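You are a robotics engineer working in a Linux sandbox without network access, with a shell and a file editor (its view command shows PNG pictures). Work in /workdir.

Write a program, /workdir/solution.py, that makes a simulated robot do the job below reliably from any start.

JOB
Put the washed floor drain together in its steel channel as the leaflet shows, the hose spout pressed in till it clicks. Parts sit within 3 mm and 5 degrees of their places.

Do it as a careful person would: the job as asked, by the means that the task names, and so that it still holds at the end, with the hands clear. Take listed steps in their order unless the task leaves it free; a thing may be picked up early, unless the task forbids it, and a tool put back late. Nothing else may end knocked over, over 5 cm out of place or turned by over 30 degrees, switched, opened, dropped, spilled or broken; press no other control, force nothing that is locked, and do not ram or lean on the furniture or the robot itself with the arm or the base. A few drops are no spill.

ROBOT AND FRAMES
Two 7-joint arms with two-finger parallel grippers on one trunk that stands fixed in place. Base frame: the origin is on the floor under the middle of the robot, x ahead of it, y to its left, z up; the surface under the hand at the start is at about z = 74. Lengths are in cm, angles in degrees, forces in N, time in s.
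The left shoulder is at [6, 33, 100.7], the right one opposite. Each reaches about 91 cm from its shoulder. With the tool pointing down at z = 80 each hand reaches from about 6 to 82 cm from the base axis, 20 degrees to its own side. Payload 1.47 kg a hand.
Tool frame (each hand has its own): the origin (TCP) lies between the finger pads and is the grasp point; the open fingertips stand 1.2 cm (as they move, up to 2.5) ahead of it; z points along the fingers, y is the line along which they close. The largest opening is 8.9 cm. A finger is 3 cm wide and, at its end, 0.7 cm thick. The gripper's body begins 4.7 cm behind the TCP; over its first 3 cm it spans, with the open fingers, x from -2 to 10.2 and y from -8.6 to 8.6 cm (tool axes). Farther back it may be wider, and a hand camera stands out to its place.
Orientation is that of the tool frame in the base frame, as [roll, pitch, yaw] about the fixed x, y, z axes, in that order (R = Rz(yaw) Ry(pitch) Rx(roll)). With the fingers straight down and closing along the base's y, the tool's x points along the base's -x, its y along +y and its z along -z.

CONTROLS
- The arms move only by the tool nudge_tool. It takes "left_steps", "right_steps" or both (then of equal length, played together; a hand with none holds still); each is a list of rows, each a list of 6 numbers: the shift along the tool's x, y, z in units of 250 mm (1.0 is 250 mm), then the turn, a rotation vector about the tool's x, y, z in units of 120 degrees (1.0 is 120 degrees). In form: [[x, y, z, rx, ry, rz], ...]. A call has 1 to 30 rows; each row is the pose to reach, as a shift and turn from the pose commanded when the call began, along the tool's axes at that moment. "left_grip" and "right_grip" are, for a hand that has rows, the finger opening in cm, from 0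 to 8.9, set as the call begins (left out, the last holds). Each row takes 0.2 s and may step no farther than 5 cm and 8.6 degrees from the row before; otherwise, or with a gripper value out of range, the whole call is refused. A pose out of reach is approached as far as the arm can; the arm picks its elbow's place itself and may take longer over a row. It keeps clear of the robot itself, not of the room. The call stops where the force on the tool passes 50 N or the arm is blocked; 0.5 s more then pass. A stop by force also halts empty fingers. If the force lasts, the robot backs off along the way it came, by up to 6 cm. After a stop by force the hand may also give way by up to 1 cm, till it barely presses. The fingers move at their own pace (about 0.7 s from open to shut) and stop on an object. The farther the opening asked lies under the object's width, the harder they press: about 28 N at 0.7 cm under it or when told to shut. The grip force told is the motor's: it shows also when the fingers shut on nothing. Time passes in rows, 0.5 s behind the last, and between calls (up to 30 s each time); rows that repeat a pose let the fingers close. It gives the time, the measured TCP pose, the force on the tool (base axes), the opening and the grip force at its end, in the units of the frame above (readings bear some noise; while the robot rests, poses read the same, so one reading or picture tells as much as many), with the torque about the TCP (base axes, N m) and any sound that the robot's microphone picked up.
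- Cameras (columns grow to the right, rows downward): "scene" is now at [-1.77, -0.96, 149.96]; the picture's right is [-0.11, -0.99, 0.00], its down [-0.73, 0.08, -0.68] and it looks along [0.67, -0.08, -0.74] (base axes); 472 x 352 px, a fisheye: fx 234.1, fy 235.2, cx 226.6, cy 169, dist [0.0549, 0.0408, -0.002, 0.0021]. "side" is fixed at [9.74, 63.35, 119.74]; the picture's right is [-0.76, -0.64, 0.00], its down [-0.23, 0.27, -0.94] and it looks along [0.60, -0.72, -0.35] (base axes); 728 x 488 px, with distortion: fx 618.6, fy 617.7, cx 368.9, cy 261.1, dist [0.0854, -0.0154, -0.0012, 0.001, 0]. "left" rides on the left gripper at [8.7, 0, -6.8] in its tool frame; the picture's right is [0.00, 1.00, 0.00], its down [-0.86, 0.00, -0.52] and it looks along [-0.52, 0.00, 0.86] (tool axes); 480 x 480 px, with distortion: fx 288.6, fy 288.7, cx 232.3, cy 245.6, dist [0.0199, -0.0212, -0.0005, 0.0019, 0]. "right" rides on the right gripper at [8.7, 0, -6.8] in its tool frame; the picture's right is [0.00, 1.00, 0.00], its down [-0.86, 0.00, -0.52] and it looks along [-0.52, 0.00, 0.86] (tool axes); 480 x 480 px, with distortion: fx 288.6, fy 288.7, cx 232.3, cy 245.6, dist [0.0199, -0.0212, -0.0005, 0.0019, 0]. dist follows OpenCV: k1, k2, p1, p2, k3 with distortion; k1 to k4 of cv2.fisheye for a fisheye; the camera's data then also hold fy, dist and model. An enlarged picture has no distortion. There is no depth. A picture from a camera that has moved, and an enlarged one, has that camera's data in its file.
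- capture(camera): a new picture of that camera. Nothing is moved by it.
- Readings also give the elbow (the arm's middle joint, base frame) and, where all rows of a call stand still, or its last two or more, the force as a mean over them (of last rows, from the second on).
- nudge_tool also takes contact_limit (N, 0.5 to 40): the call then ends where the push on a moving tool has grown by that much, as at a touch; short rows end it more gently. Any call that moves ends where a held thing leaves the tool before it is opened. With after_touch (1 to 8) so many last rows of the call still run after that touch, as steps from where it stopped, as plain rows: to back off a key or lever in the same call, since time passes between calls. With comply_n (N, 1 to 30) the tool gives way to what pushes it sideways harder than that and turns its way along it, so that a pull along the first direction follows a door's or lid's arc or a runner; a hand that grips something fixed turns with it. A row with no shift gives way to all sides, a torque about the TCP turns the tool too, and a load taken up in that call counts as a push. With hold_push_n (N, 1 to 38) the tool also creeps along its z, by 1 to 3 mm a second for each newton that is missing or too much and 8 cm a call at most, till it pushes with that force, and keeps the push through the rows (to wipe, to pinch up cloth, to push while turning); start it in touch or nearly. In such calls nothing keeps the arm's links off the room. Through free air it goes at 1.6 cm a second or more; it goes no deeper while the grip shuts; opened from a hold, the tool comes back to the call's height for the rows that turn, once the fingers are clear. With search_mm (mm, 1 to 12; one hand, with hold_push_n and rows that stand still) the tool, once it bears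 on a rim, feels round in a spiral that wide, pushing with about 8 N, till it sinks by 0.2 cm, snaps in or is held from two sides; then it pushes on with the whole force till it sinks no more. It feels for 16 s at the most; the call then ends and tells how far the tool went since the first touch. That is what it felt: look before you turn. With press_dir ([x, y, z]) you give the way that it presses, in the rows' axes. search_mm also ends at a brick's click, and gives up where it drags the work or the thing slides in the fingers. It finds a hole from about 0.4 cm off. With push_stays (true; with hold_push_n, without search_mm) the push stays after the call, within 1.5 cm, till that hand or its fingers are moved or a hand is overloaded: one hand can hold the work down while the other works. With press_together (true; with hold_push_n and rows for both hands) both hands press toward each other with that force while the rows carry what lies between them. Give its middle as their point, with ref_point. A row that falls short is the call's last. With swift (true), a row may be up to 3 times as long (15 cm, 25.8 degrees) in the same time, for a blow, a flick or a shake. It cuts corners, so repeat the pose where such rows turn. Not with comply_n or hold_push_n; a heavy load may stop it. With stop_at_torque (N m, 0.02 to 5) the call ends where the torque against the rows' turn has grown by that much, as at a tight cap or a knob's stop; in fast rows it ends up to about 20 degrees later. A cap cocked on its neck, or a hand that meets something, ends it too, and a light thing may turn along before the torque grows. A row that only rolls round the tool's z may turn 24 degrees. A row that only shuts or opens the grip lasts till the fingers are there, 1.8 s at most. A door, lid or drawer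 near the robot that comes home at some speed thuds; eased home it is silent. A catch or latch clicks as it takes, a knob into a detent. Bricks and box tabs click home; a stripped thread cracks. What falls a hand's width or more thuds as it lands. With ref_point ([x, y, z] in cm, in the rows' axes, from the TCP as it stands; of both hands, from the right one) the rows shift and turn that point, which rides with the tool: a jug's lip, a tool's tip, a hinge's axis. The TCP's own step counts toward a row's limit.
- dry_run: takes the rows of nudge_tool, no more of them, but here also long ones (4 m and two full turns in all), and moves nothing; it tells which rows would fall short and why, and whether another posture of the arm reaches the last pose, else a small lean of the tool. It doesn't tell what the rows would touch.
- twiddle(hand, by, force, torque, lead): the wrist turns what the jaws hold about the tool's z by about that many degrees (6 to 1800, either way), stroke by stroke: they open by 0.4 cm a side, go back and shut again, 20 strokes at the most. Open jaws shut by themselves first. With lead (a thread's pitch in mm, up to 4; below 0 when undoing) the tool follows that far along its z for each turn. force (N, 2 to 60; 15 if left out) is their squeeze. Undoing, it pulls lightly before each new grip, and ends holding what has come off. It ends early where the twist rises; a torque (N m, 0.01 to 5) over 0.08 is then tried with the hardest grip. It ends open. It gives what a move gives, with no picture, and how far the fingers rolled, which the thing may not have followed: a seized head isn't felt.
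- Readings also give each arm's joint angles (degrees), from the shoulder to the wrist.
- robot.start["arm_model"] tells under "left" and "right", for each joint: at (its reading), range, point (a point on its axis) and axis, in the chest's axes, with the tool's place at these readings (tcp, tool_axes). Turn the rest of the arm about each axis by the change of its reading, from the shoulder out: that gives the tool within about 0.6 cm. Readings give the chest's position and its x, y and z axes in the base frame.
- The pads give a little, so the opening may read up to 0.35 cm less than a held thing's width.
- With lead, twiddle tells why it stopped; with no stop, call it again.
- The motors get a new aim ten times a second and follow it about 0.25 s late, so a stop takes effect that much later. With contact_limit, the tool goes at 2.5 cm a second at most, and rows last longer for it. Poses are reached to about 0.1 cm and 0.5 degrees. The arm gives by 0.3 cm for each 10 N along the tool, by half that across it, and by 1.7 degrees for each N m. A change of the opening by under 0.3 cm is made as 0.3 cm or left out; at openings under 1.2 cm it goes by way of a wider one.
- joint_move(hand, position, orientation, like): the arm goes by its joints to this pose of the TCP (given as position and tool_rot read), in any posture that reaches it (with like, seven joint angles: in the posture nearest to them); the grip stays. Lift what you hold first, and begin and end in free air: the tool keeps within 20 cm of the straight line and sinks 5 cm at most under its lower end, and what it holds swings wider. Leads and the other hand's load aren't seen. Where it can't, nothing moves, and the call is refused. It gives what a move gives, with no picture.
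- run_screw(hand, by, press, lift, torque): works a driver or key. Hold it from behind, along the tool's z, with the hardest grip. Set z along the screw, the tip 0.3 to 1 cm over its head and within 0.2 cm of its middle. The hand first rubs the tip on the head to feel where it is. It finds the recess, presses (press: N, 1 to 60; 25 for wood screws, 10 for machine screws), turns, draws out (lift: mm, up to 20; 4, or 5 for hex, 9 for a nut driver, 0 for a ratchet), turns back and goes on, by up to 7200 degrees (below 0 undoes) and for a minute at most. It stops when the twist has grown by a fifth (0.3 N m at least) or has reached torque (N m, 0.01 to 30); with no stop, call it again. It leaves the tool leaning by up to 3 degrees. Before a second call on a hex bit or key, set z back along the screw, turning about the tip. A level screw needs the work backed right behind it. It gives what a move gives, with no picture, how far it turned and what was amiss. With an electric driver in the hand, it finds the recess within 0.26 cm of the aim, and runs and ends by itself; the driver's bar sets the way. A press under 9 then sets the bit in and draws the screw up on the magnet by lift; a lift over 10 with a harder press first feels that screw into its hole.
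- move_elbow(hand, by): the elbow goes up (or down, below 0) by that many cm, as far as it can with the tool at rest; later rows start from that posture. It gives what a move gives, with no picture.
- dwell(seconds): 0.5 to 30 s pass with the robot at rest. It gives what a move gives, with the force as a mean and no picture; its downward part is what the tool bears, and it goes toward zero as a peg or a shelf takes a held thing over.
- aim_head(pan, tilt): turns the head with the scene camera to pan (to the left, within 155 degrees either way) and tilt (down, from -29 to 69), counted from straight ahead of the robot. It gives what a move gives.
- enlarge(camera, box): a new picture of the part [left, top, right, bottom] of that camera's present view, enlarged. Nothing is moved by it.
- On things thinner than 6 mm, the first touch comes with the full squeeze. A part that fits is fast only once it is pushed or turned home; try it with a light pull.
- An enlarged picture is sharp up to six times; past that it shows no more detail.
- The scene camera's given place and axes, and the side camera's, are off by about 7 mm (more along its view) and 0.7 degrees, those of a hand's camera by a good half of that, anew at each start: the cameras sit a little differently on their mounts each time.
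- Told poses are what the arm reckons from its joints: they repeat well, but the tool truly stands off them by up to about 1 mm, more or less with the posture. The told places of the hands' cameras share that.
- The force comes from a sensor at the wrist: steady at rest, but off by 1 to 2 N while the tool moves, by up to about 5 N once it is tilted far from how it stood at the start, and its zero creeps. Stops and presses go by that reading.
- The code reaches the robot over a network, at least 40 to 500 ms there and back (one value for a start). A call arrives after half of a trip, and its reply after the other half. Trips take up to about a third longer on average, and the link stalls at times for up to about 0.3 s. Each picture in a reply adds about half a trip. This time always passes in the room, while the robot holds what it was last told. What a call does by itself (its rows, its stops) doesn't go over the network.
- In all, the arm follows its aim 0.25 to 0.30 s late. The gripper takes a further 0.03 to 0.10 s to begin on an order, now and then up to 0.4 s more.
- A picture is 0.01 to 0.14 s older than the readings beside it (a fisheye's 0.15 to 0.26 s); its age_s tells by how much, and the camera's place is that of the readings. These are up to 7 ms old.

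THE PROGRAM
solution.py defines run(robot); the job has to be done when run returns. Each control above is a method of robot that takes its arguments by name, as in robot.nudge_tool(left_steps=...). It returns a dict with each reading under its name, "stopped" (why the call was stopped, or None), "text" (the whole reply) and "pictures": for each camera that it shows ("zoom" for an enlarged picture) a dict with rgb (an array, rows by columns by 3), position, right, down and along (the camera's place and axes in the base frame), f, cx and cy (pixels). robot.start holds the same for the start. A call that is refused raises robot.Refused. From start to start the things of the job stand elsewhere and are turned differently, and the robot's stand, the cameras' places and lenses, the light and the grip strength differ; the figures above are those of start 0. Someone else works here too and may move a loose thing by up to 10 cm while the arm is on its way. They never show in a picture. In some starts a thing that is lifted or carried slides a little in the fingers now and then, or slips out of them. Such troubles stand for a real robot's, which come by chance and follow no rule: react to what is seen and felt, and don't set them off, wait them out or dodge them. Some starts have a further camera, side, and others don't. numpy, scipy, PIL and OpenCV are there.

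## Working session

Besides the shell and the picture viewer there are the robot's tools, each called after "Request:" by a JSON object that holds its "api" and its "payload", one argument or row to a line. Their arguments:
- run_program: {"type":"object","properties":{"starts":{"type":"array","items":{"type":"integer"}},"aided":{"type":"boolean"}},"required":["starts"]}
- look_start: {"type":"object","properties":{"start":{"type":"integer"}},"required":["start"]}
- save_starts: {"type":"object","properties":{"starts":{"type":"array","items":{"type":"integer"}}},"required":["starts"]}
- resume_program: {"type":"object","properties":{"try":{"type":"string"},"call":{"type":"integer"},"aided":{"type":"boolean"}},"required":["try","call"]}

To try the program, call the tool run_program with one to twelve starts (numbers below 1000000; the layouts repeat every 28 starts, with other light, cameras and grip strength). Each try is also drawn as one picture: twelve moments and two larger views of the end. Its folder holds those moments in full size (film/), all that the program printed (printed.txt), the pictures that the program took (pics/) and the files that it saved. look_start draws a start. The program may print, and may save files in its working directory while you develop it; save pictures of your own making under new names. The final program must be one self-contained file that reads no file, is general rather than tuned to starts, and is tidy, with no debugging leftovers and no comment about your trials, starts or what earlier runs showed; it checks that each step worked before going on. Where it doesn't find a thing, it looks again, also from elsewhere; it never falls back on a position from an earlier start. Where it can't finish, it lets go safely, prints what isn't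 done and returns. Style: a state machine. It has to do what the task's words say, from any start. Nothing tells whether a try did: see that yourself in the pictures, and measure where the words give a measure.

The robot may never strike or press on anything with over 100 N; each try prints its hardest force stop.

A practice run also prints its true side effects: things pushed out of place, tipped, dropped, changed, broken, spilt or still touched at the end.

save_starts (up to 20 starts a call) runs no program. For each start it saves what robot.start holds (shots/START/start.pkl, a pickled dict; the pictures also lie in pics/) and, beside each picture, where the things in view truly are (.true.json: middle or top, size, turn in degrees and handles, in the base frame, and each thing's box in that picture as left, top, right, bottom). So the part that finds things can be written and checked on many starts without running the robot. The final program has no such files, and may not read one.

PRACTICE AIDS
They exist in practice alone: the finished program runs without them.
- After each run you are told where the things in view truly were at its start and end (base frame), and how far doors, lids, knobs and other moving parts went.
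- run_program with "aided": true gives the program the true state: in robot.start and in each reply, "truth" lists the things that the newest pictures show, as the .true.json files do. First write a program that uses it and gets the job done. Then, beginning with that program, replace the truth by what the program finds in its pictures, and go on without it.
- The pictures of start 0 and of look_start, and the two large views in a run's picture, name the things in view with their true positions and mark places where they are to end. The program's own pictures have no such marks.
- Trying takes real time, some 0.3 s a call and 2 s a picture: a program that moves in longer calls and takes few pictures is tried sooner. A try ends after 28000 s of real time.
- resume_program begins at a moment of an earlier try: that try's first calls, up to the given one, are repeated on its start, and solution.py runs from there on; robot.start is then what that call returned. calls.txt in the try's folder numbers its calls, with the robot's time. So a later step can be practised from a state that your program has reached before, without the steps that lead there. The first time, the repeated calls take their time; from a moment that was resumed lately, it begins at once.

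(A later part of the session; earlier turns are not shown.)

View /tmp/a.png

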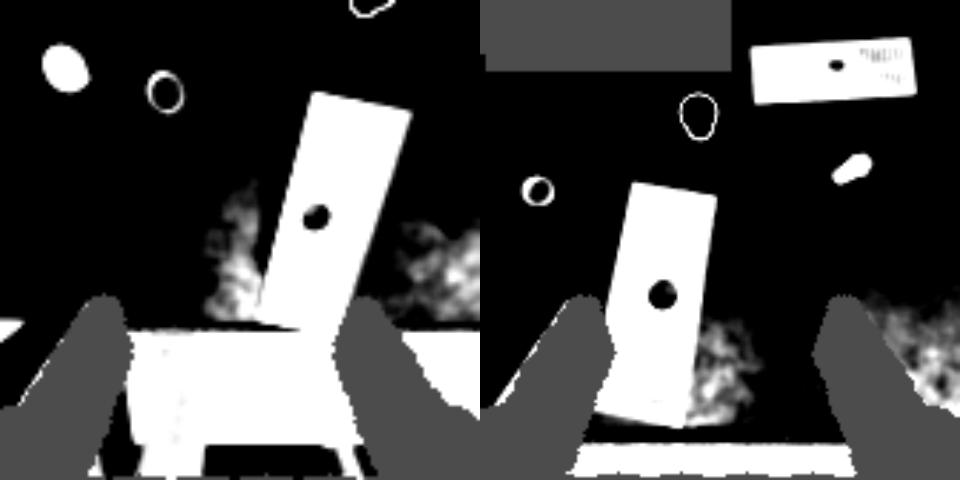

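```bash
cd /workdir; ls; ls dev dev/src; wc -l dev/src/*; cat dev/build.sh
```

```text
dev
ls_truth.py
pics
runs
shots
solution.py
start0
dev:
b2.py
b27.py
bench.py
build.sh
cams0.pkl
cr.pkl
debug_tail.py
drops.py
drops2.py
drops3.py
e1.py
e2.py
e3.py
e4.py
e5.py
e6.py
e7.py
e8.py
e9.py
edit.py
final_v1.py
final_v2.py
final_v3.py
first_only.py
flow.sh
geo0.py
lib0.py
lib1.py
lib2.py
m1.pkl
m1.py
m1b.pkl
m1b.py
m1c.pkl
m1c.py
m2.py
m3.py
m4.py
m5.py
metro.py
resume.py
s1.py
s2.py
sheet.py
slips.py
src
src_v1
src_v2
src_v3
src_v4
src_v5
src_v6
src_v7
src_v8
t1.py
t10.py
t11.py
t12.py
t2.py
t3.py
t4.py
t5.py
t6.py
t7.py
t8.py
t9.py

dev/src:
10_geometry.py
20_gripper.py
25_parts.py
30_vision.py
40_planning.py
50_hand.py
60_job.py
   247 dev/src/10_geometry.py
    58 dev/src/20_gripper.py
   213 dev/src/25_parts.py
   304 dev/src/30_vision.py
   266 dev/src/40_planning.py
   225 dev/src/50_hand.py
   920 dev/src/60_job.py
  2233 total
#!/bin/sh
# build.sh final | dev [extra.py]
cd /workdir
cat dev/src/*.py > /tmp/solution.py
[ "$1" = dev ] && cat dev/debug_tail.py $2 >> /tmp/solution.py
cp /tmp/solution.py solution.py
python -m pyflakes solution.py 2>/dev/null | head; python -c "import ast;ast.parse(open('solution.py').read())"; wc -l solution.py
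```

```bash
cd /workdir; cat dev/src/60_job*
```

```text
# ---------------------------------------------------------------- the job

class State(Enum):
    PREPARE = auto()
    SURVEY = auto()
    CALIBRATE = auto()
    TAKE_STOCK = auto()
    NEXT_PART = auto()
    SEARCH = auto()
    FIND = auto()
    PLAN = auto()
    MAKE_ROOM = auto()
    DRAW_NEAR = auto()
    TOPPLE = auto()
    PICK = auto()
    INSPECT = auto()
    HAND_OVER = auto()
    PUT_DOWN = auto()
    SEAT = auto()
    CHECK = auto()
    PRESS = auto()
    REVIEW = auto()
    PUSH_BACK = auto()
    RECOVER = auto()
    LET_GO = auto()
    FINISH = auto()
    END = auto()


AFTER_TROUBLE = {State.PUSH_BACK: State.FINISH, State.LET_GO: State.FINISH, State.FINISH: State.END}


@dataclass
class Move:
    """A planned step: the state that carries it out, with the hand, the grip, the pose and the route that it needs."""
    cost: float = np.inf
    state: State = None
    hand: Hand = None
    grip: Grip = None
    target: np.ndarray = None
    route: np.ndarray = None


def cheapest(moves):
    return min(moves, key=lambda move: move.cost, default=Move())


@dataclass
class Effort:
    """What has been tried with the present part, so that no failure is repeated in the same way."""
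    clicks: int = 0             # those heard before it
    steps: int = 0
    troubles: int = 0
    troubles_in_hand: int = 0
    searches: int = 0
    presses: int = 0
    last_seen: np.ndarray = None
    picks: list = field(default_factory=list)
    refusing_seats: list = field(default_factory=list)
    false_spots: list = field(default_factory=list)
    poor_views: list = field(default_factory=list)


TABLE = 74
STAND = 23      # the robot's own stand shows up to here, and is as dark as the seal
# Where a hand looks over the table from, round by round: x, y (to its own side), z, heading (outward), lean.
OVERVIEWS = ((50, 20, 112, 0, 42), (56, 38, 111, -10, 36), (44, 24, 112, 0, 12), (44, 46, 112, 20, 40),
             (42, 4, 112, 0, 36), (62, 14, 111, 0, 22))
HEAD_PANS = (0, 12, -12)
CALIBRATION_LEANS = ((45, 55), (0, 10), (0, 10), (0, 10), (45, 55))
GLIMPSED, SURE, PLAIN = 1.2, 1.4, 1.9   # scores by which a thing counts as seen from afar, from close by, beyond doubt
SUPPORTED = 0.36                        # the share of its outline that has to show where a thing is expected
# How a held part may have slid: along the tool's x and z, and about its y.
SMALL_SLIPS = ((0, 0, 0), (0, 0, 14), (0, 0, -14), (0.6, 0, 0), (-0.6, 0, 0), (0, 0.6, 0))
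LARGE_SLIPS = tuple(product((0, -1.2, 1.2), (0, 1), (0, -20, 20, -40, 40, -65, 65)))
NUDGES = ((0, 0), (0, 0.15), (0, -0.15), (0.15, 0), (-0.15, 0))
PUSHES = (24, 33, 40)
GIVE = 0.07                             # how far arm and fingers give, in cm for each newton
GRIP_ERROR = 0.15                       # by how much a grip may turn out tighter at the seat than it was planned
SHOVE = 4                               # how far the channel is pushed at a time to make room
ASTRAY = 4.5                            # from farther off its place than this, it is pushed back in the end
DRAW = 6                                # how far a part is drawn nearer at a time
SPREAD = 2.6                            # the opening for pushing a ring over: too wide for it to slip over both fingers
MOST_STEPS = 100                        # for one part
MOST_SETBACKS = 4                       # how often the job goes back to a part that was done


class Job:
    def __init__(self, robot):
        self.link = Link(robot)
        self.hands = left, right = Hand(self.link, 'left'), Hand(self.link, 'right')
        left.other, right.other = right, left
        self.table = TABLE
        self.leaflet, self.channel = Thing(KINDS['leaflet']), Thing(KINDS['channel'])
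        self.parts = [Thing(KINDS[name]) for name in ORDER]
        self.lid = self.grate, _ = self.parts[-2:]
        self.hand, self.part, self.move, self.effort = left, None, None, Effort()
        self.overviews, self.rounds, self.setbacks, self.calibrated, self.lost = [], 0, 0, False, False
        self.shoved = np.zeros(3)

    def run(self, state=State.PREPARE):
        while state is not State.END:
            self.effort.steps += 1
            if self.effort.steps > MOST_STEPS and state is not State.FINISH:
                state = State.LET_GO
            try:
                state = getattr(self, state.name.lower())()
            except (Trouble, ValueError, IndexError, cv2.error) as trouble:     # also a degenerate view or plan
                print(f'{state.name}: {trouble}')
                self.lost |= isinstance(trouble, Lost)
                state = AFTER_TROUBLE.get(state, State.RECOVER)
        missing = [part.kind.name for part in self.parts if not part.done]
        print('Not done: ' + ', '.join(missing) if missing else 'The drain is put together.')

    # ---- what is known

    def others(self, *things):
        return [t for t in (self.leaflet, self.channel, *self.parts) if t.pose is not None and t not in things]

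    def scene(self, *without):
        return Scene(self.table, self.others(*without, *(hand.load for hand in self.hands)))

    @property
    def drain(self):
        return [self.channel] + [part for part in self.parts if part.done]

    @property
    def cover(self):
        """The thing by which the drain's place is told: the grate once it is on, till then the channel."""
        return self.grate if self.grate.done else self.channel

    @property
    def free_seats(self):
        """The poses in the channel's frame that the present part may end in."""
        kind = self.part.kind
        taken = [part.seat for part in self.drain if part.kind is kind]
        return np.concatenate([seat @ kind.spins for seat in kind.seats if all(apart(seat, T)[0] > 1 for T in taken)])

    @property
    def out_of_turn(self):
        """Whether a part that comes before the present one has to be done again."""
        return not all(part.done for part in self.parts[:self.parts.index(self.part)])

    @property
    def clicked(self):
        return self.link.clicks > self.effort.clicks

    def misfit(self, part):
        """A part's shift from its seat, and its angle to it."""
        T = inv(self.channel.pose) @ part.pose
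        angle = apart(part.seat, T)[1] if part.kind.spin else angle_between(T[:3, 2], UP)
        return put(T, part.shape.middle) - put(part.seat, part.shape.middle), angle

    def entered(self, part):
        """Whether a part stands in the guide that leads to its seat."""
        off, angle = self.misfit(part)
        return norm(off[:2]) < 0.8 and off[2] < part.kind.mouth + 0.3 and angle < 16

    def place_drain(self, T):
        """Takes T for the cover's pose, and moves the whole drain with it."""
        cover = self.cover
        T = min(T @ cover.kind.spins, key=lambda spun: apart(spun, cover.pose)[1])
        self.channel.pose = flattened(T if cover is self.channel else T @ inv(cover.seat))
        for part in self.drain[1:]:
            part.pose = self.channel.pose @ part.seat

    def nearest_hand(self, point):
        return min(self.hands, key=lambda hand: norm(point - hand.arm.shoulder) - 5 * (hand is self.hand))

    def use(self, hand):
        """Makes this the working hand and parks the other one, after making way for it if need be."""
        self.hand, other = hand, hand.other
        if not (other.parked or hand.parked) and other.way_to(other.home, self.scene().aloft()) is None:
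            hand.park(self.scene())
        other.park(self.scene())
        return hand

    # ---- measuring and handling

    def take_overviews(self):
        x, y, z, heading, lean = OVERVIEWS[self.rounds % len(OVERVIEWS)]
        self.rounds += 1
        self.overviews = []
        for hand in (self.hand, self.hand.other):
            goal = shift(x, y * hand.arm.side, z) @ aim(heading * hand.arm.side, lean)
            self.use(hand).travel(goal, self.scene(), WIDEST)
            self.overviews.append(hand.look())
            if hand.camera.table_tint is None:
                hand.camera.table_tint = np.median(self.overviews[-1].tint()[0][100:300].reshape(-1, 2), axis=0)

    def score(self, kind, T, views, others):
        """How well the views bear out a thing, less what speaks against that place."""
        middle = put(T, kind.shape.middle)
        if middle[0] < STAND:
            return 0
        disproved = sum(norm(middle - spot) < 2.5 for spot in self.effort.false_spots)
        colourless = kind.colour == 'grey' and kind.seats and middle[2] > self.table + 6
        absurd = len(views) > 1 and self.calibrated and not Scene(self.table, others).bears(kind.shape, T)
        return judge(kind, T, views, others) - 0.3 * disproved + 0.3 * bool(colourless) - 0.6 * absurd

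    def spot(self, things, spread):
        """Looks for these things in the overviews; the best matches get their places first."""
        others, found = self.others(), []
        for kind, view in product(dict.fromkeys(thing.kind for thing in things), self.overviews):
            for T in search(kind, view, np.array([62, view.eye[1], self.table]), 45, others, spread):
                found.append((self.score(kind, T, self.overviews, others), Thing(kind, T)))
        for score, match in sorted(found, key=lambda pair: -pair[0]):
            wanted = [thing for thing in things if thing.kind is match.kind and thing.pose is None]
            if score > GLIMPSED and wanted and not any(match.overlaps(other) for other in self.others()):
                wanted[0].pose = match.pose

    def spot_leaflet(self):
        """Looks for the leaflet, whose print faces the robot, with the head's camera: only that one sees all of it."""
        kind, others = self.leaflet.kind, self.others(self.leaflet)
        self.link.call('aim_head', pan=HEAD_PANS[self.rounds % len(HEAD_PANS)], tilt=44)
        picture = self.link.call('enlarge', camera='scene', box=[100, 45, 355, 300])['pictures']['zoom']
        view = View.of(picture, Camera(), np.vstack([hand.balls for hand in self.hands]))
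        matcher = Matcher(view, kind, np.array([85, 0, self.table]), others)
        rests = np.array([kind.resting(*kind.tilts, heading) for heading in range(-40, 41, 8)])
        guesses = [matcher.best(shift(85, y, self.table + z) @ rests, 15)[1]
                   for y, z in product((-25, 0, 25), (0, -2.5, 2.5))]
        T, support = best_fit(LEAFLET, guesses, [view], others, (3, 3, 3, 0.02, 0.02, 0.3))
        if support > SUPPORTED and judge(kind, T, [view], others) > SURE:
            self.leaflet.pose = shift(*T[:2, 3], self.table) @ kind.resting(*kind.tilts, heading_of(T))

    def measure_leaflet(self):
        """Draws the leaflet's pose onto the overviews, which show its foot."""
        leaflet = self.leaflet
        if leaflet.pose is not None:
            guesses = [shift(x, y, 0) @ leaflet.pose for x, y in product((0, -2, 2), repeat=2)]
            T, support = best_fit(LEAFLET, guesses, self.overviews, self.others(leaflet), ON_TABLE)
            leaflet.pose = T if support > SUPPORTED + 0.14 else leaflet.pose

    def ranked(self, poses, views):
        """Poses of the present part with their scores, the likeliest first."""
        kind, others = self.part.kind, self.others(self.part)
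        scored = [(self.score(kind, T, views, others), T) for T in poses
                  if not any(Thing(kind, T).overlaps(other) for other in others if other.kind is kind)]
        return sorted(scored, key=lambda pair: -pair[0]) or [(0, None)]

    def refitted(self, ranking, views, spread):
        """The best of a ranking's first poses once they are fitted to all these views, with its score."""
        shape, others = self.part.shape, self.others(self.part)
        poses = [best_fit(shape, [T], views, others, spread)[0] for score, T in ranking[:4] if score]
        return self.ranked(poses, views)[0]

    def measure_drain(self, views, least=SUPPORTED):
        cover = self.cover
        T, support = best_fit(cover.shape, [cover.pose], views, self.others(cover), LEVEL)
        if support < (least if apart(T, cover.pose)[0] < 0.3 else SUPPORTED):
            raise Trouble('the channel is not where it was')
        self.place_drain(T)

    def search_drain(self, view, spread):
        """The cover's pose in a view, wherever it may have been moved; None if it does not show."""
        cover, others = self.cover, self.others(*self.drain)
        poses = search(cover.kind, view, cover.pose[:3, 3], 14, others, spread, 2)
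        poses.append(best_fit(cover.shape, [cover.pose], [view], others, spread)[0])
        T = max(poses, key=lambda T: judge(cover.kind, T, [view], others))
        if fit(cover.shape, T, [view], others, spread, FINE)[1] > SUPPORTED:
            return min(T @ cover.kind.spins, key=lambda spun: apart(spun, cover.pose)[1])
        return None

    def forget_lid(self):
        """Takes it that the grate is off, and the spout with it."""
        for part in self.lid:
            part.pose, part.done = None, False

    def shows_bare(self, view):
        """Whether the basket or a comb shows plainly, as neither does under the grate."""
        return any(judge(part.kind, part.pose, [view], self.others(part, *self.lid)) > GLIMPSED
                   for part in self.drain[1:] if not part.kind.pusher and part not in self.lid)

    def spot_loose_grate(self, view):
        """Looks whether the grate lies askew on the channel and hides it."""
        grate, others = self.grate, self.others(self.grate, *self.drain)
        if self.part not in self.lid or any(hand.load is grate for hand in self.hands):
            return False
        poses = search_tumbled(grate.kind, view, put(self.channel.pose, [(x, 0, 11.6) for x in (-7, 7)]), 8, others)
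        T, support = best_fit(GRATE, poses, [view], others, LOOSE)
        if support > SUPPORTED + 0.08:
            if grate.done:
                self.forget_lid()
            grate.pose = T
        return grate.pose is T

    def locate_drain(self, hand):
        """Finds the drain afresh, in two views that agree; returns them."""
        views, found = [], []
        for _ in range(4):
            views.append(hand.look_at(self.channel.top, self.scene(), views, margin=2 if found else 12))
            if self.grate.done and self.shows_bare(views[-1]):
                self.forget_lid()
            T = self.search_drain(views[-1], LEVEL)
            if T is None and self.spot_loose_grate(views[-1]):
                T = self.search_drain(views[-1], LEVEL)
            if T is not None:
                found = [view for view in found if apart(T, self.cover.pose)[0] < 1] + views[-1:]
                self.place_drain(T)
            if len(found) == 2:
                self.measure_drain(found)
                return found
        raise Trouble('the channel does not show')

    def measure_load(self, hand, views):
        """Finds how the held part sits in the fingers."""
        part, tool = hand.load, hand.pose
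        for slips in (SMALL_SLIPS, LARGE_SLIPS):
< truncated lines 311-629 >
...)), self.others(part), part.middle
        views = [hand.look_at(part.top, self.scene(), effort.poor_views[-2:], margin=4)]
        resting = self.ranked(search(kind, views[0], np.r_[middle[:2], self.table], 4, others, count=2), views)
        tumbled = [(0, None)]
        if resting[0][0] < PLAIN:
            poses = search_tumbled(kind, views[0], [middle], 3, others, 5)
            tumbled = self.ranked(poses + [best_fit(kind.shape, [part.pose], views, others, LOOSE)[0]], views)
        score = max(resting[0][0], tumbled[0][0])
        if score > GLIMPSED:
            part.pose = (resting if resting[0][0] == score else tumbled)[0][1]
            views.append(hand.look_at(part.top, self.scene(), views, margin=4))
            resting, tumbled = self.refitted(resting, views, LEVEL), self.refitted(tumbled, views, LOOSE)
            score, T = resting if resting[0] > tumbled[0] - 0.08 else tumbled
        if score < SURE:
            effort.false_spots.append(middle)
            effort.poor_views.append(views[0])
            part.pose = part.pose if effort.last_seen is None else None
            return State.SEARCH
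        part.pose, effort.searches, effort.last_seen = T, 0, None
        part.seat = min(self.free_seats, key=lambda seat: apart(self.channel.pose @ seat, T) @ (1, 0.02))
        return State.CHECK if self.entered(part) else State.PLAN

    def plan(self):
        """Chooses hand and grip: one that also seats the part if it can be, else one that leads to such a grip."""
        part, grips, best = self.part, self.part.kind.grips, Move()
        for pick in self.picks([grip for grip in grips if grip.final], lambda: best.cost):
            best = cheapest([best, replace(pick, cost=pick.cost + self.plan_seat(pick.hand, pick.grip).cost)])
        if best.cost > 8:
            best = self.plan_detour(grips, cheapest([best, self.plan_room()]))
        if best.cost > 12 and not part.kind.soft:
            best = self.plan_detour(part.pinches(), best)
        remedies = self.plan_draw, self.plan_topple
        for remedy in reversed(remedies) if part.kind.soft and part.askew else remedies:
            if np.isinf(best.cost):
                best = remedy()
        if np.isinf(best.cost):
            raise Trouble(f'there is no way to take the {part.kind.name}')
        self.move = best
        return best.state

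    def make_room(self):
        """Pushes the channel off a part that lies too close to it to be taken."""
        self.shove()
        return State.FIND

    def draw_near(self):
        """Draws a part toward the robot when it lies too far off to be taken."""
        part, start, way, opening = self.part, self.move.target, self.move.route, self.move.grip.width
        hand = self.reach_down(shift(0, 0, 0.5 * (part is self.grate)) @ start, HEADROOM + 1.8, opening)
        if part is not self.grate:
            hand.set_fingers(2 * part.shape.half[0] - 1)
            hand.feel(way @ hand.pose, 8, 0.4)
            hand.set_fingers(opening)
        elif hand.feel(shift(0, 0, -1.6) @ start, 6, 0.15):
            raise Trouble('the grate is not where it was')
        else:
            down = (-UP @ hand.pose[:3, :3]).tolist()
            hand.play([hand.pose] * 3 + line(hand.pose, way @ hand.pose, 0.4, 2), hold_push_n=10, press_dir=down)
        part.pose = way @ part.pose
        hand.rise(4)
        return State.FIND

    def topple(self):
        """Pushes a part over when it lies so that it cannot be gripped."""
        start, way = self.move.target, self.move.route
        self.effort.picks.append(start)
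        hand = self.reach_down(start, HEADROOM, SPREAD)
        hand.feel(way @ start, 6, 0.25)
        self.part.pose = shift(way[:3, 3] / 4) @ self.part.pose
        hand.rise(4)
        return State.FIND

    def pick(self):
        part, grip, hand, effort = self.part, self.move.grip, self.use(self.move.hand), self.effort
        planned, relative, top = part.pose, inv(part.pose) @ self.move.target, self.move.route[-1]
        aside = top[:3, 3] * (1, 1, 0)
        hand.travel(top @ self.move.target, self.scene(), grip.opening)
        for stop in (aside if aside.any() else 3 * UP, 0 * UP, None):
            view = hand.look(part.middle, part.shape.radius + 1.5)
            part.pose, support = fit(part.shape, part.pose, [view], self.others(part), ON_TABLE)
            if support < SUPPORTED - 0.06 or (apart(part.pose, planned) > (0.8, 8)).any():
                part.pose = planned
                effort.picks.append(self.move.target)
                raise Lost(f'the {part.kind.name} is not where it was')
            if stop is not None and not hand.feel(shift(stop) @ part.pose @ relative, 6, 0.5 if stop.any() else 0.3):
                effort.picks.append(self.move.target)
                raise Trouble('the fingers met something')
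        hand.trim(part.pose @ relative)
        effort.picks.append(self.move.target)
        effort.clicks, effort.troubles_in_hand, effort.presses = self.link.clicks, 0, 0
        part.pose = part.swivelled(grip.swivel)
        hand.take(part, grip)
        for way in [aside + 0.3 * UP] * int(aside.any()) + [2 * UP]:
            goal = shift(way) @ hand.pose
            if not any(hand.feel(goal, 12, 0.4) for _ in range(3)):     # a wedged part comes free by and by
                hand.release(grip.opening)
                raise Trouble(f'the {part.kind.name} is caught')
        hand.rise(top[2, 3] - 2)
        return State.INSPECT

    def inspect(self):
        """Looks at the part in the fingers and decides how it goes on from there."""
        hand, part = self.hand, self.part
        self.measure_load(hand, [hand.look(part.middle, part.shape.radius + 1.5)])
        self.move = self.plan_seat(hand, hand.grip)
        if np.isinf(self.move.cost):
            self.move = self.plan_regrip(hand, hand.grip, self.seating_grips(hand.other))
        if np.isinf(self.move.cost):
            raise Trouble(f'there is no way on with the {part.kind.name}')
        return self.move.state

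    def hand_over(self):
        part, grip, giver, taker = self.part, self.move.grip, self.use(self.hand), self.hand.other
        giver.travel(self.move.target @ giver.grip.pose, self.scene())
        taker.travel(part.pose @ grip.pose @ shift(0, 0, -STANDOFF), self.scene(), grip.opening)
        for back in (3, 0):
            self.measure_load(giver, [hand.look(part.middle, part.shape.radius + 1.5) for hand in self.hands])
            if (apart(part.pose, self.move.target) > (1, 10)).any():
                raise Trouble(f'the {part.kind.name} has slid in the fingers')
            if not taker.feel(part.pose @ grip.pose @ shift(0, 0, -back), 5, 0.3):
                raise Trouble('the hands met')
        taker.trim(part.pose @ grip.pose)
        taker.take(part, grip)
        self.hand = taker
        giver.release(giver.grip.opening)
        giver.move(giver.pose @ shift(0, 0, -STANDOFF))
        self.use(taker)
        return State.INSPECT

    def put_down(self):
        hand, place = self.use(self.hand), self.move.target
        hand.travel(shift(0, 0, HEADROOM + 1.8) @ place @ hand.grip.pose, self.scene())
        if hand.feel(shift(0, 0, 1) @ place @ hand.grip.pose, 5, 0.5):
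            hand.feel(shift(0, 0, -0.2) @ place @ hand.grip.pose, 4, 0.15)
        self.effort.picks.clear()
        self.leave(HEADROOM + 1.8)
        return State.FIND

    def seat(self):
        part, kind, hand = self.part, self.part.kind, self.use(self.hand)

        def goal(height, nudge=(0, 0)):
            return self.channel.pose @ shift(*nudge, height) @ part.seat @ hand.grip.pose

        def height():
            return part.pose[2, 3] - (self.channel.pose @ part.seat)[2, 3]

        part.seat = self.move.target
        climb = self.scene().climb(kind.shape, self.channel.pose @ part.seat)
        if kind.shape is GRATE:
            self.uncover_drain()
        hand.travel(goal(climb), self.scene())
        if kind.shape is not GRATE:
            self.measure_drain([hand.look()])
        for nudge in NUDGES:
            for above, force in ((kind.mouth + 0.6, 5), (kind.mouth + 0.6, None)):
                self.measure_load(hand, [hand.look(part.middle, kind.shape.radius + 1.5)])
                if (apart(hand.pose, goal(height())) > (1.2, 5)).any():
                    hand.rise(climb - height())
                    return State.INSPECT
                if not force:
                    hand.trim(goal(above, nudge))
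                elif not hand.feel(goal(above, nudge), force, 0.4):
                    raise Trouble(f'the {kind.name} met something on its way down')
            for force in (4.5, 11):
                free = hand.feel(goal(kind.entry - (0.15 if kind.entry else 0.7), nudge), force, 0.15)
                if free and not kind.entry and height() < -0.4:
                    raise Trouble(f'nothing bears the {kind.name}')
                if height() < kind.entry + 0.3:
                    self.leave(climb)
                    return State.CHECK
            hand.rise(kind.mouth + 0.6 - height())
        self.effort.refusing_seats.append(part.seat)
        raise Trouble(f'the {kind.name} does not go in')

    def uncover_drain(self):
        """Lets the free hand measure the channel, which the held grate hides from the other."""
        hand = self.hand
        if beside(put(inv(self.channel.pose) @ self.part.pose, GRATE.sparse)) < 0:
            hand.travel(shift(0, 20 * hand.arm.side, 0) @ hand.pose, self.scene())
        self.locate_drain(hand.other)
        self.use(hand)

    def check(self):
        """Measures the part against its place, from two sides."""
        part, kind, hand, effort, views = self.part, self.part.kind, self.hand, self.effort, []
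        for _ in range(2):
            views.append(hand.look_at(part.top, self.scene(), effort.poor_views[-2:] + views, margin=5))
        self.measure_drain(views, SUPPORTED - 0.12)
        seat = self.channel.pose @ part.seat
        guesses = seat, part.pose, shift(0, 0, kind.mouth) @ seat
        T, support = best_fit(kind.shape, guesses, views, self.others(part), LOOSE)
        if support < SUPPORTED:
            effort.poor_views += views
            raise Trouble(f'the {kind.name} does not show in its place')
        part.pose = T
        off, angle = self.misfit(part)
        snug = self.clicked if kind.clicks else off[2] < 0.1 and angle < 1.5
        if norm(off) < 0.26 and angle < 3.5 and (snug or not kind.pusher or effort.presses >= 2):
            part.done = True
            print(f'The {kind.name} sits within {10 * norm(off):.1f} mm and {angle:.1f} degrees of its place.')
            return State.NEXT_PART
        return State.PRESS if kind.pusher and self.entered(part) and effort.presses < len(PUSHES) else State.PLAN

    def press(self):
        """Pushes the part home with both fingertips, harder each time."""
        part, kind, scene = self.part, self.part.kind, self.scene(self.part)
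        opening, height = kind.pusher
        places, moves = self.channel.pose @ part.seat @ kind.spins, []
        for hand, lean in product(self.hands, (0, 10, 20)):
            tips = Grip(shift(0, 0, height) @ fingertips(0, lean, opening), opening)
            cost, i = plan_release(hand.arm, tips, places, scene, 7)
            if i is not None:
                cost += lean / 5 + (hand is not self.hand)
                moves.append(Move(cost, State.PRESS, hand, tips, places[i] @ tips.pose))
        if not moves:
            raise Trouble(f'the {kind.name} cannot be reached to press it')
        hand, home = self.use(cheapest(moves).hand), cheapest(moves).target
        relative, above = inv(self.channel.pose) @ home, max(self.misfit(part)[0][2], 0) + 0.7
        hand.travel(shift(0, 0, 7.5) @ home, self.scene(), opening)
        self.measure_drain([hand.look()])
        home = self.channel.pose @ relative
        hand.feel(shift(0, 0, above) @ home, 5, 0.4)
        for force in PUSHES[self.effort.presses:]:
            if hand.asked != opening:
                hand.set_fingers(opening)
            hand.trim(shift(0, 0, above) @ home)
            hand.push(shift(0, 0, -0.3 - GIVE * force) @ home, force)
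            hand.release(max(opening, hand.width) + LOOSENING)
            hand.move(shift(0, 0, above) @ home)
            if self.clicked or not kind.clicks:
                break
        self.effort.presses += 1
        hand.rise(7)
        part.pose = self.channel.pose @ part.seat
        return State.CHECK

    def review(self):
        """Before the grate hides them: are the basket and the combs still in their places?"""
        views = self.locate_drain(self.hand)
        for part in self.drain[1:]:
            if not part.kind.pusher:
                part.pose, support = fit(part.shape, part.pose, views, self.others(part), LOOSE)
                off, angle = self.misfit(part)
                part.done = support > SUPPORTED - 0.06 and norm(off) < 0.28 and angle < 4.5
        return State.FIND

    def push_back(self):
        """Brings the channel back to its place if it had to be pushed far."""
        if norm(self.shoved) <= ASTRAY:
            return State.FINISH
        self.move = self.plan_shove(lambda way: norm(self.shoved) - norm(self.shoved + way), self.others(*self.drain))
        if np.isinf(self.move.cost):
            raise Trouble('the channel cannot be pushed back')
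        self.shove()
        return State.PUSH_BACK

    def recover(self):
        """Gets the hands clear and looks afresh; a part that gives trouble in the fingers is laid down."""
        holder, effort = next((hand for hand in self.hands if hand.load), None), self.effort
        if not self.calibrated:
            return State.SURVEY
        if self.lost and self.part.pose is not None:
            effort.last_seen, effort.searches, self.part.pose = self.part.middle, 0, None
        for hand in self.hands:
            hand.back_off(self.scene())
        self.hand = holder or self.hand
        self.locate_drain(self.use(self.hand))
        self.lost, effort.troubles = False, effort.troubles + 1
        if holder:
            effort.troubles_in_hand += 1
            give_up = effort.troubles_in_hand % 3 == 0 or self.out_of_turn
            self.move = self.plan_put_down(holder, holder.grip) if give_up else Move()
            return self.move.state if np.isfinite(self.move.cost) else State.INSPECT
        return State.FIND if self.part and effort.troubles % 3 else State.TAKE_STOCK

    def let_go(self):
        """Lays down whatever is held."""
        for hand in self.hands:
            if hand.load:
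                self.hand, self.move = hand, self.plan_put_down(hand, hand.grip)
                if np.isfinite(self.move.cost):
                    self.put_down()
        return State.FINISH

    def finish(self):
        self.use(self.hand.other).park(self.scene())
        return State.END


def run(robot):
    Job(robot).run()
```

```bash
cd /workdir; sed -n 305,635p dev/src/60_job.py
```

```text
        raise Trouble('the channel does not show')

    def measure_load(self, hand, views):
        """Finds how the held part sits in the fingers."""
        part, tool = hand.load, hand.pose
        for slips in (SMALL_SLIPS, LARGE_SLIPS):
            guesses = [tool @ shift(x, 0, z) @ turn('y', a) @ inv(hand.grip.pose) for x, z, a in slips]
            T, support = best_fit(part.shape, guesses, views, self.others(part), IN_HAND, tool[:3, :3])
            if support > SUPPORTED + 0.08:
                break
        if support < SUPPORTED:
            raise Trouble(f'the {part.kind.name} does not show in the fingers')
        part.pose, hand.grip = T, replace(hand.grip, pose=inv(T) @ tool)

    def leave(self, climb):
        """Lets go and rises; a part that clings to a finger is gripped again."""
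        hand, part = self.hand, self.part
        hand.release(hand.grip.width + LOOSENING)
        inward = put(inv(hand.grip.pose), part.shape.middle)[1]
        if abs(inward) > 1.5 and not part.kind.spin:
            hand.move(hand.pose @ shift(0, np.sign(inward) * LOOSENING / 2, 0))
            hand.set_fingers(hand.grip.width + 2 * LOOSENING)
            if part.middle[2] < self.table + 3:     # a leaning finger stays wedged in the bore till it is set upright
                tips = hand.pose @ shift(0, 0, fingertip(hand.width))
                hand.feel(shift(tips[:3, 3]) @ aim(heading_of(tips)) @ inv(tips) @ hand.pose, 8, 0.3)
        hand.rise(3)
        view, others = hand.look(part.middle + 1.5 * UP, part.shape.radius + 3), self.others(part)
        stayed = fit(part.shape, part.pose, [view], others, LOOSE)
        hanging = [hand.pose @ shift(0, y, 0) @ inv(hand.grip.pose) for y in (0, -LOOSENING, LOOSENING)]
        came = best_fit(part.shape, hanging, [view], others, LOOSE)
        if came[1] > max(stayed[1], SUPPORTED) and came[0][2, 3] - part.pose[2, 3] > 2:
            part.pose = hanging[0]
            hand.take(part, hand.grip)
            raise Trouble(f'the {part.kind.name} clings to a finger')
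        hand.rise(climb - 3)

    def reach_down(self, goal, height, opening):
        """Brings the planned hand down to goal from this height over it, and returns the hand."""
        hand = self.use(self.move.hand)
        hand.travel(shift(0, 0, height) @ goal, self.scene(), opening)
        if not hand.feel(goal, 6, 0.4):
            raise Trouble('the fingers met something')
        return hand

    def shove(self):
        """Pushes the channel along as planned, and finds it again."""
        start = self.move.target
        hand = self.reach_down(start, 6, WIDEST)
        self.shoved += unit(self.move.route[:3, 3]) * SHOVE
        hand.feel(self.move.route @ start, 30, 0.25)
        hand.move(start)
        self.locate_drain(hand)

    # ---- planning

    def plan_seat(self, hand, grip):
        if not grip.final:
            return Move()
        kind, seats = self.part.kind, self.free_seats
        scene = replace(self.scene(self.part), slack=GRIP_ERROR if hand.load else 0)
        places = self.channel.pose @ shift(0, 0, kind.entry - OVERRUN) @ seats
        detour = [apart(hand.pose, place @ grip.pose) @ (0.01, 0.004) * bool(hand.load) for place in places]
        refused = [sum(2 * (apart(seat, T) < (1, 20)).sum() for T in self.effort.refusing_seats) for seat in seats]
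        climb = scene.climb(kind.shape, places[0])
        cost, i = plan_release(hand.arm, grip, places, scene, climb, np.add(detour, refused))
        return Move(cost, State.SEAT, hand, grip, None if i is None else seats[i])

    def seating_grips(self, hand):
        """A few different grips with which this hand could seat the part."""
        grips = [grip for grip in self.part.kind.grips if not grip.swivel]
        return distinct(grips, 4, lambda grip: np.isfinite(self.plan_seat(hand, grip).cost))

    def plan_hand_over(self, hand, grip, takes):
        kind, scene, moves = self.part.kind, self.scene(self.part), []
        for take in takes:
            cost, place, taken = plan_handover(hand.arm, grip, hand.other.arm, take, kind, scene)
            if place is not None:
                moves.append(Move(3 + cost + taken.cost, State.HAND_OVER, hand, taken, place))
        return cheapest(moves)

    def plan_put_down(self, hand, grip):
        """The best way to lay the held part on a free spot: upright, else as it can rest, else to tip over."""
        kind, scene, moves = self.part.kind, self.scene(self.part), []
        spots = np.array([(x, y, self.table + 2) for x, y in product(range(36, 69, 4), range(-40, 41, 4))], float)
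        room = Scene(-np.inf, scene.things).room(dots(spots, kind.shape.radius), 7)
        cost = np.abs(spots[:, :2] - (46, 10 * hand.arm.side)).sum(1) / 6 - room
        spots = spots[np.argsort(np.where(room > 1, cost, np.inf))[:min((room > 1).sum(), 12):2]]
        ways = [(12 if tilt else 6, [T @ kind.spins for T in rests]) for tilt, rests in zip(kind.tilts, kind.rests)]
        held = [kind.grounded(aim(heading, 10) @ inv(grip.pose)) for heading in range(0, 360, 20)]
        tips = Scene(0, []).room(placed(sweep(grip.width), held[0] @ grip.pose)).min()
        ways.append((16, shift(0, 0, max(0.2 - tips, 0)) @ held))
        for penalty, rests in ways:
            places = np.array([shift(x, y, self.table) @ rests for x, y, _ in spots]).reshape(-1, 4, 4)
            places = places[(places @ grip.pose)[:, 2, 2] < -0.4]
            if len(places):
                aside = np.abs(places[:, 1, 3]) / 30
                cost, i = plan_release(hand.arm, grip, shift(0, 0, 0.15) @ places, scene, HEADROOM + 1.8, aside)
                moves.append(Move(cost + penalty, State.PUT_DOWN, hand, grip, None if i is None else places[i]))
        return cheapest(moves)

    def plan_regrip(self, hand, grip, takes):
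        """The best way to a new grip: one of those that the other hand takes, or any after laying the part down."""
        return cheapest([self.plan_hand_over(hand, grip, takes), self.plan_put_down(hand, grip)])

    def plan_shove(self, gain, spared):
        """The best way to push the channel along with both fingers, past the spared things; gain rates each shift."""
        scene, moves = self.scene(), []
        for heading, hand in product((0, 90, 180, 270), self.hands):
            frame = self.channel.pose @ turn('z', heading)
            way = frame[:3, 0] * SHOVE
            if gain(way) < 0.5 or Scene(-np.inf, spared).room(self.channel.swept(way)).min() < 0.3:
                continue
            side = frame @ shift(-CHANNEL.half[heading // 90 % 2] - 2.6, 0, 7.8)
            poses = np.array([side @ aim(back, lean) @ shift(0, 0, -fingertip(WIDEST))
                              for back, lean in product((0, 180), (0, 12, -12))])
            push = shift(frame[:3, 0] * (SHOVE + 1))
            tightness, strain = partial(scene.tightness, [WIDEST]), hand.arm.solve(push @ poses)[1]
            cost, i, _ = best_pose(hand.arm, poses, scene, tightness, [route(6)], strain)
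            if i is not None:
                cost += 16 - gain(way) + 15 * (norm(self.shoved + way) > ASTRAY)
                moves.append(Move(cost, State.MAKE_ROOM, hand, None, poses[i], push))
        return cheapest(moves)

    def plan_room(self):
        """The best way to push the channel off the part, which its feet may graze."""
        part, to_channel = self.part, inv(self.channel.pose)
        points = put(part.pose, part.shape.sparse)

        def gain(way):
            grazed = cKDTree(self.channel.swept(way)[:, :3]).query(points)[0] < 0.6
            before, after = (beside(put(to_channel, [part.middle - p])) for p in (0, way))
            return (after - before - 8 * grazed.mean()) * (norm(self.shoved + way) < ASTRAY + SHOVE)

        if points[:, 2].max() > self.table + 7 or beside(put(to_channel, points)) > 7:
            return Move()
        return self.plan_shove(gain, self.others(part, *self.drain))

    def plan_draw(self):
        """The best way to draw the part nearer over the table: the grate under both fingertips, others between them."""
        def tightness(poses):
            return scene.tightness((opening, 3), poses) + Scene(-np.inf, [part]).tightness([opening], poses[:1])

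        part, scene, moves = self.part, self.scene(self.part), []
        opening = 3 if part is self.grate else WIDEST
        for hand, bearing in product(self.hands, (0, -30, 30, -55, 55)) if part.middle[2] < self.table + 4 else ():
            x, y, _ = part.middle - hand.arm.shoulder
            heading = np.degrees(np.arctan2(y, x))
            way = turn('z', heading + bearing)[:3, 0] * -DRAW
            if Scene(-np.inf, scene.things).room(part.swept(way)).min() < 0.5:
                continue
            if part is self.grate:
                spots = put(part.pose, list(product(range(-12, 13, 3), (-4.4, 0, 4.4), (0.9,))))
            else:
                spots = [(*(part.middle + 0.7 * unit(way))[:2], self.table + 0.4)]
            poses = np.array([shift(p) @ fingertips(heading + swing, lean, 3)
                              for p, swing, lean in product(spots, (0, -25, 25, -50, 50), range(14, 48, 3))])
            lever = np.abs(np.cross(unit(way), poses[:, :3, 3] - part.middle)[:, 2])
            cost, i, _ = best_pose(hand.arm, poses, scene, tightness, [np.vstack([route(4, way), route(6)])], lever / 4)
            if i is not None:
                grip = Grip(inv(part.pose) @ poses[i], opening)
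                moves.append(Move(cost + abs(bearing) / 20, State.DRAW_NEAR, hand, grip, poses[i], shift(way)))
        return cheapest(moves)

    def plan_topple(self):
        """The best way to push the part over by its top: to where it has room, and onto its foot if it can be."""
        def tightness(poses):
            return scene.tightness([SPREAD], poses) + Scene(-np.inf, [part]).tightness([SPREAD], poses[:1])

        part, scene, moves = self.part, self.scene(self.part), []
        points = put(part.pose, part.shape.cloud)
        top = points[points[:, 2] > points[:, 2].max() - 0.8].mean(0)
        for hand, side, back in product(self.hands, SIDES, (2.8, 4)):
            ahead = side * unit(np.cross(part.swivelled(0)[:3, 1], UP))
            heading, way = np.degrees(np.arctan2(ahead[1], ahead[0])), (back + 2) * ahead
            poses = np.array([shift(top - back * ahead - UP) @ fingertips(heading + swing, lean, SPREAD)
                              for swing, lean in product(range(0, 360, 30), (0, 15, 30, 45))])
            routes = [np.vstack([route(4, way), route(HEADROOM)])]
            cost, i, _ = best_pose(hand.arm, poses, scene, tightness, routes, repeats(poses, self.effort.picks))
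            if i is not None:
                cramped = scene.room(part.swept(3 * ahead + 0.6 * UP)).min() < 0.2
                tried = sum((T[:3, 3] - top) @ ahead < -2 for T in self.effort.picks)
                cost += 4 * (ahead @ part.pose[:3, 2] > 0) + 8 * cramped + 2.5 * tried
                moves.append(Move(cost, State.TOPPLE, hand, None, poses[i], shift(way)))
        return cheapest(moves)

    def picks(self, grips, worth=lambda: np.inf):
        """The ways to take the part with these grips, as long as they cost less than is worth it."""
        part, scene = self.part, self.scene(self.part)
        routes = [route(scene.climb(part.shape, part.pose), aside) for aside in ways_out(part, self.channel)]
        for grip, hand in product(grips, self.hands if routes else ()):
            if grip.cost >= worth():
                return
            cost, goal, shifts = plan_pick(hand.arm, part, grip, scene, routes, self.effort.picks)
            if grip.cost + cost < worth():
                yield Move(grip.cost + cost, State.PICK, hand, grip, goal, shifts)

    def plan_detour(self, grips, best):
        """The best of these picks that leads on to a new grip, if it is better than best."""
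        picks = sorted(self.picks(grips), key=lambda pick: pick.cost)
        for hand in self.hands:
            own = {id(pick.grip): pick for pick in picks if pick.hand is hand}
            takes = self.seating_grips(hand.other) if own else []
            for grip in distinct((pick.grip for pick in own.values()), 6):
                pick = own[id(grip)]
                if pick.cost + 3 < best.cost:
                    best = cheapest([best, replace(pick, cost=pick.cost + self.plan_regrip(hand, grip, takes).cost)])
        return best

    # ---- states

    def prepare(self):
        for hand in self.hands:
            hand.swing(hand.home)
        return State.SURVEY

    def survey(self):
        for hand in (self.hand, self.hand.other):
            hand.park(self.scene())
        self.channel.pose = None
        self.spot_leaflet()
        self.take_overviews()
        self.spot([self.channel], ROUGHLY_LEVEL)
        if self.channel.pose is None or (self.leaflet.pose is None and self.rounds < 3):
            return State.SURVEY
        return State.CALIBRATE

    def calibrate(self):
        """Learns from several views of the channel how each camera sits on its mount."""
        reference = None
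        for hand in (self.hand, self.hand.other):
            self.use(hand)
            views, poses, poor = [], [], []
            while len(views) < len(CALIBRATION_LEANS):
                view = hand.look_at(self.channel.top, self.scene(), views + poor, leans=CALIBRATION_LEANS[len(views)])
                T = self.search_drain(view, ROUGHLY_LEVEL)
                if T is None and len(poor) < 3:
                    poor.append(view)
                elif T is None or (poses and apart(T, poses[0])[0] > 3):
                    raise Trouble('the channel is not where it was')
                else:
                    views.append(view)
                    poses.append(T)
            T = fit_mount(hand.camera, CHANNEL, views, poses)
            others, spread = self.others(self.channel), (1, 1, 1, 0.005, 0.005, 0.3)
            T, support = fit(CHANNEL, T, views, others, spread, FINE, camera=hand.camera)
            if support < SUPPORTED:
                raise Trouble(f'the {hand.name} camera\'s views do not agree')
            if reference is not None and apart(T, reference)[0] < 0.4:
                hand.bias = hand.bias + reference[:3, 3] - T[:3, 3]
            else:
                reference = T
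        self.place_drain(reference)
        self.table, self.calibrated, self.effort = reference[2, 3], True, Effort()
        return State.TAKE_STOCK

    def take_stock(self):
        """Finds what is still loose on the table in overviews; what is missing is looked for once more."""
        loose = [part for part in self.parts if not part.done]
        for part in loose:
            if part.pose is not None and part.middle[2] < self.table + 5:
                part.pose = None
        for _ in range(2):
            missing = [part for part in loose if part.pose is None]
            if missing:
                if not self.overviews:
                    self.take_overviews()
                self.measure_leaflet()
                self.spot([part for part in missing if part is self.grate], ON_TABLE)
                self.spot([part for part in missing if part is not self.grate], ON_TABLE)
            self.overviews = []
        return State.FIND if self.part else State.NEXT_PART

    def next_part(self):
        waiting = [part for part in self.parts if not part.done]
        if not waiting:
            return State.PUSH_BACK
        going_back = self.part is not None and not self.part.done
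        self.setbacks += going_back
        if self.setbacks > MOST_SETBACKS:
            return State.FINISH
        self.part, self.effort = waiting[0], Effort(self.link.clicks)
        return State.REVIEW if self.part is self.grate and not going_back and self.setbacks < 3 else State.FIND

    def search(self):
        """Looks for the part in turn around its last place, in the drain, all over the table and under the channel."""
        part, kind, effort, channel = self.part, self.part.kind, self.effort, self.channel.pose
        if part.pose is not None:
            effort.last_seen, part.pose = part.middle, None
        place, effort.searches = ('around', 'drain', 'table', 'under')[effort.searches % 4], effort.searches + 1
        if place == 'table' or effort.last_seen is None and effort.searches == 1:
            return State.TAKE_STOCK
        if place == 'around' and effort.last_seen is not None:
            below = shift(*effort.last_seen[:2], self.table)
            points = put(below, [(7 + kind.shape.radius) * turn('z', a)[:3, 0] for a in range(0, 360, 20)])
            perches, reach = put(below, [0.45 * kind.shape.radius * UP]), 10
        elif place == 'under':
            points = put(channel, [(x, (-1) ** (effort.searches // 4) * 4.5, 2) for x in range(-14, 15, 2)])
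            perches, reach = put(channel, [(x, 0, 2) for x in (-8, 8)]), 8
        else:
            points, height = self.channel.top, 13 if self.grate.done else 12 if part is self.grate else 9.3
            mouth = put(kind.seats[0], kind.shape.middle) + 1.3 * UP
            perches, reach = put(channel, [mouth, *((x, 0, height) for x in (-11, -4, 4, 11))]), 5
        middle, others = points.mean(0), self.others(part)
        views = [self.use(self.nearest_hand(middle)).look_at(points, self.scene(), effort.poor_views[-3:], margin=8)]
        poses = search(kind, views[0], np.r_[middle[:2], self.table], 18, others)
        if place == 'drain' or self.ranked(poses, views)[0][0] < SURE:
            poses += search_tumbled(kind, views[0], perches, reach, others, 4 * len(perches))
        if place == 'drain':        # in any one view, its slots and edges may pass for the part
            views.append(self.hand.look_at(points, self.scene(), views, margin=8))
            poses = [best_fit(kind.shape, [T], views, others, LOOSE)[0] for T in (*poses, *(channel @ kind.seats))]
        score, T = self.ranked(poses, views)[0]
        if score < GLIMPSED:
            effort.poor_views += views
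            return State.SEARCH
        part.pose = T
        return State.FIND

    def find(self):
        """Looks at the part from two sides, to know where and how it lies."""
        part, kind, effort = self.part, self.part.kind, self.effort
        if self.out_of_turn:
            return State.NEXT_PART
        if part.pose is None:
            return State.SEARCH
        hand, others, middle = self.use(self.nearest_hand(part.middle)), self.others(part), part.middle
        views = [hand.look_at(part.top, self.scene(), effort.poor_views[-2:], margin=4)]
        resting = self.ranked(search(kind, views[0], np.r_[middle[:2], self.table], 4, others, count=2), views)
        tumbled = [(0, None)]
        if resting[0][0] < PLAIN:
            poses = search_tumbled(kind, views[0], [middle], 3, others, 5)
            tumbled = self.ranked(poses + [best_fit(kind.shape, [part.pose], views, others, LOOSE)[0]], views)
```

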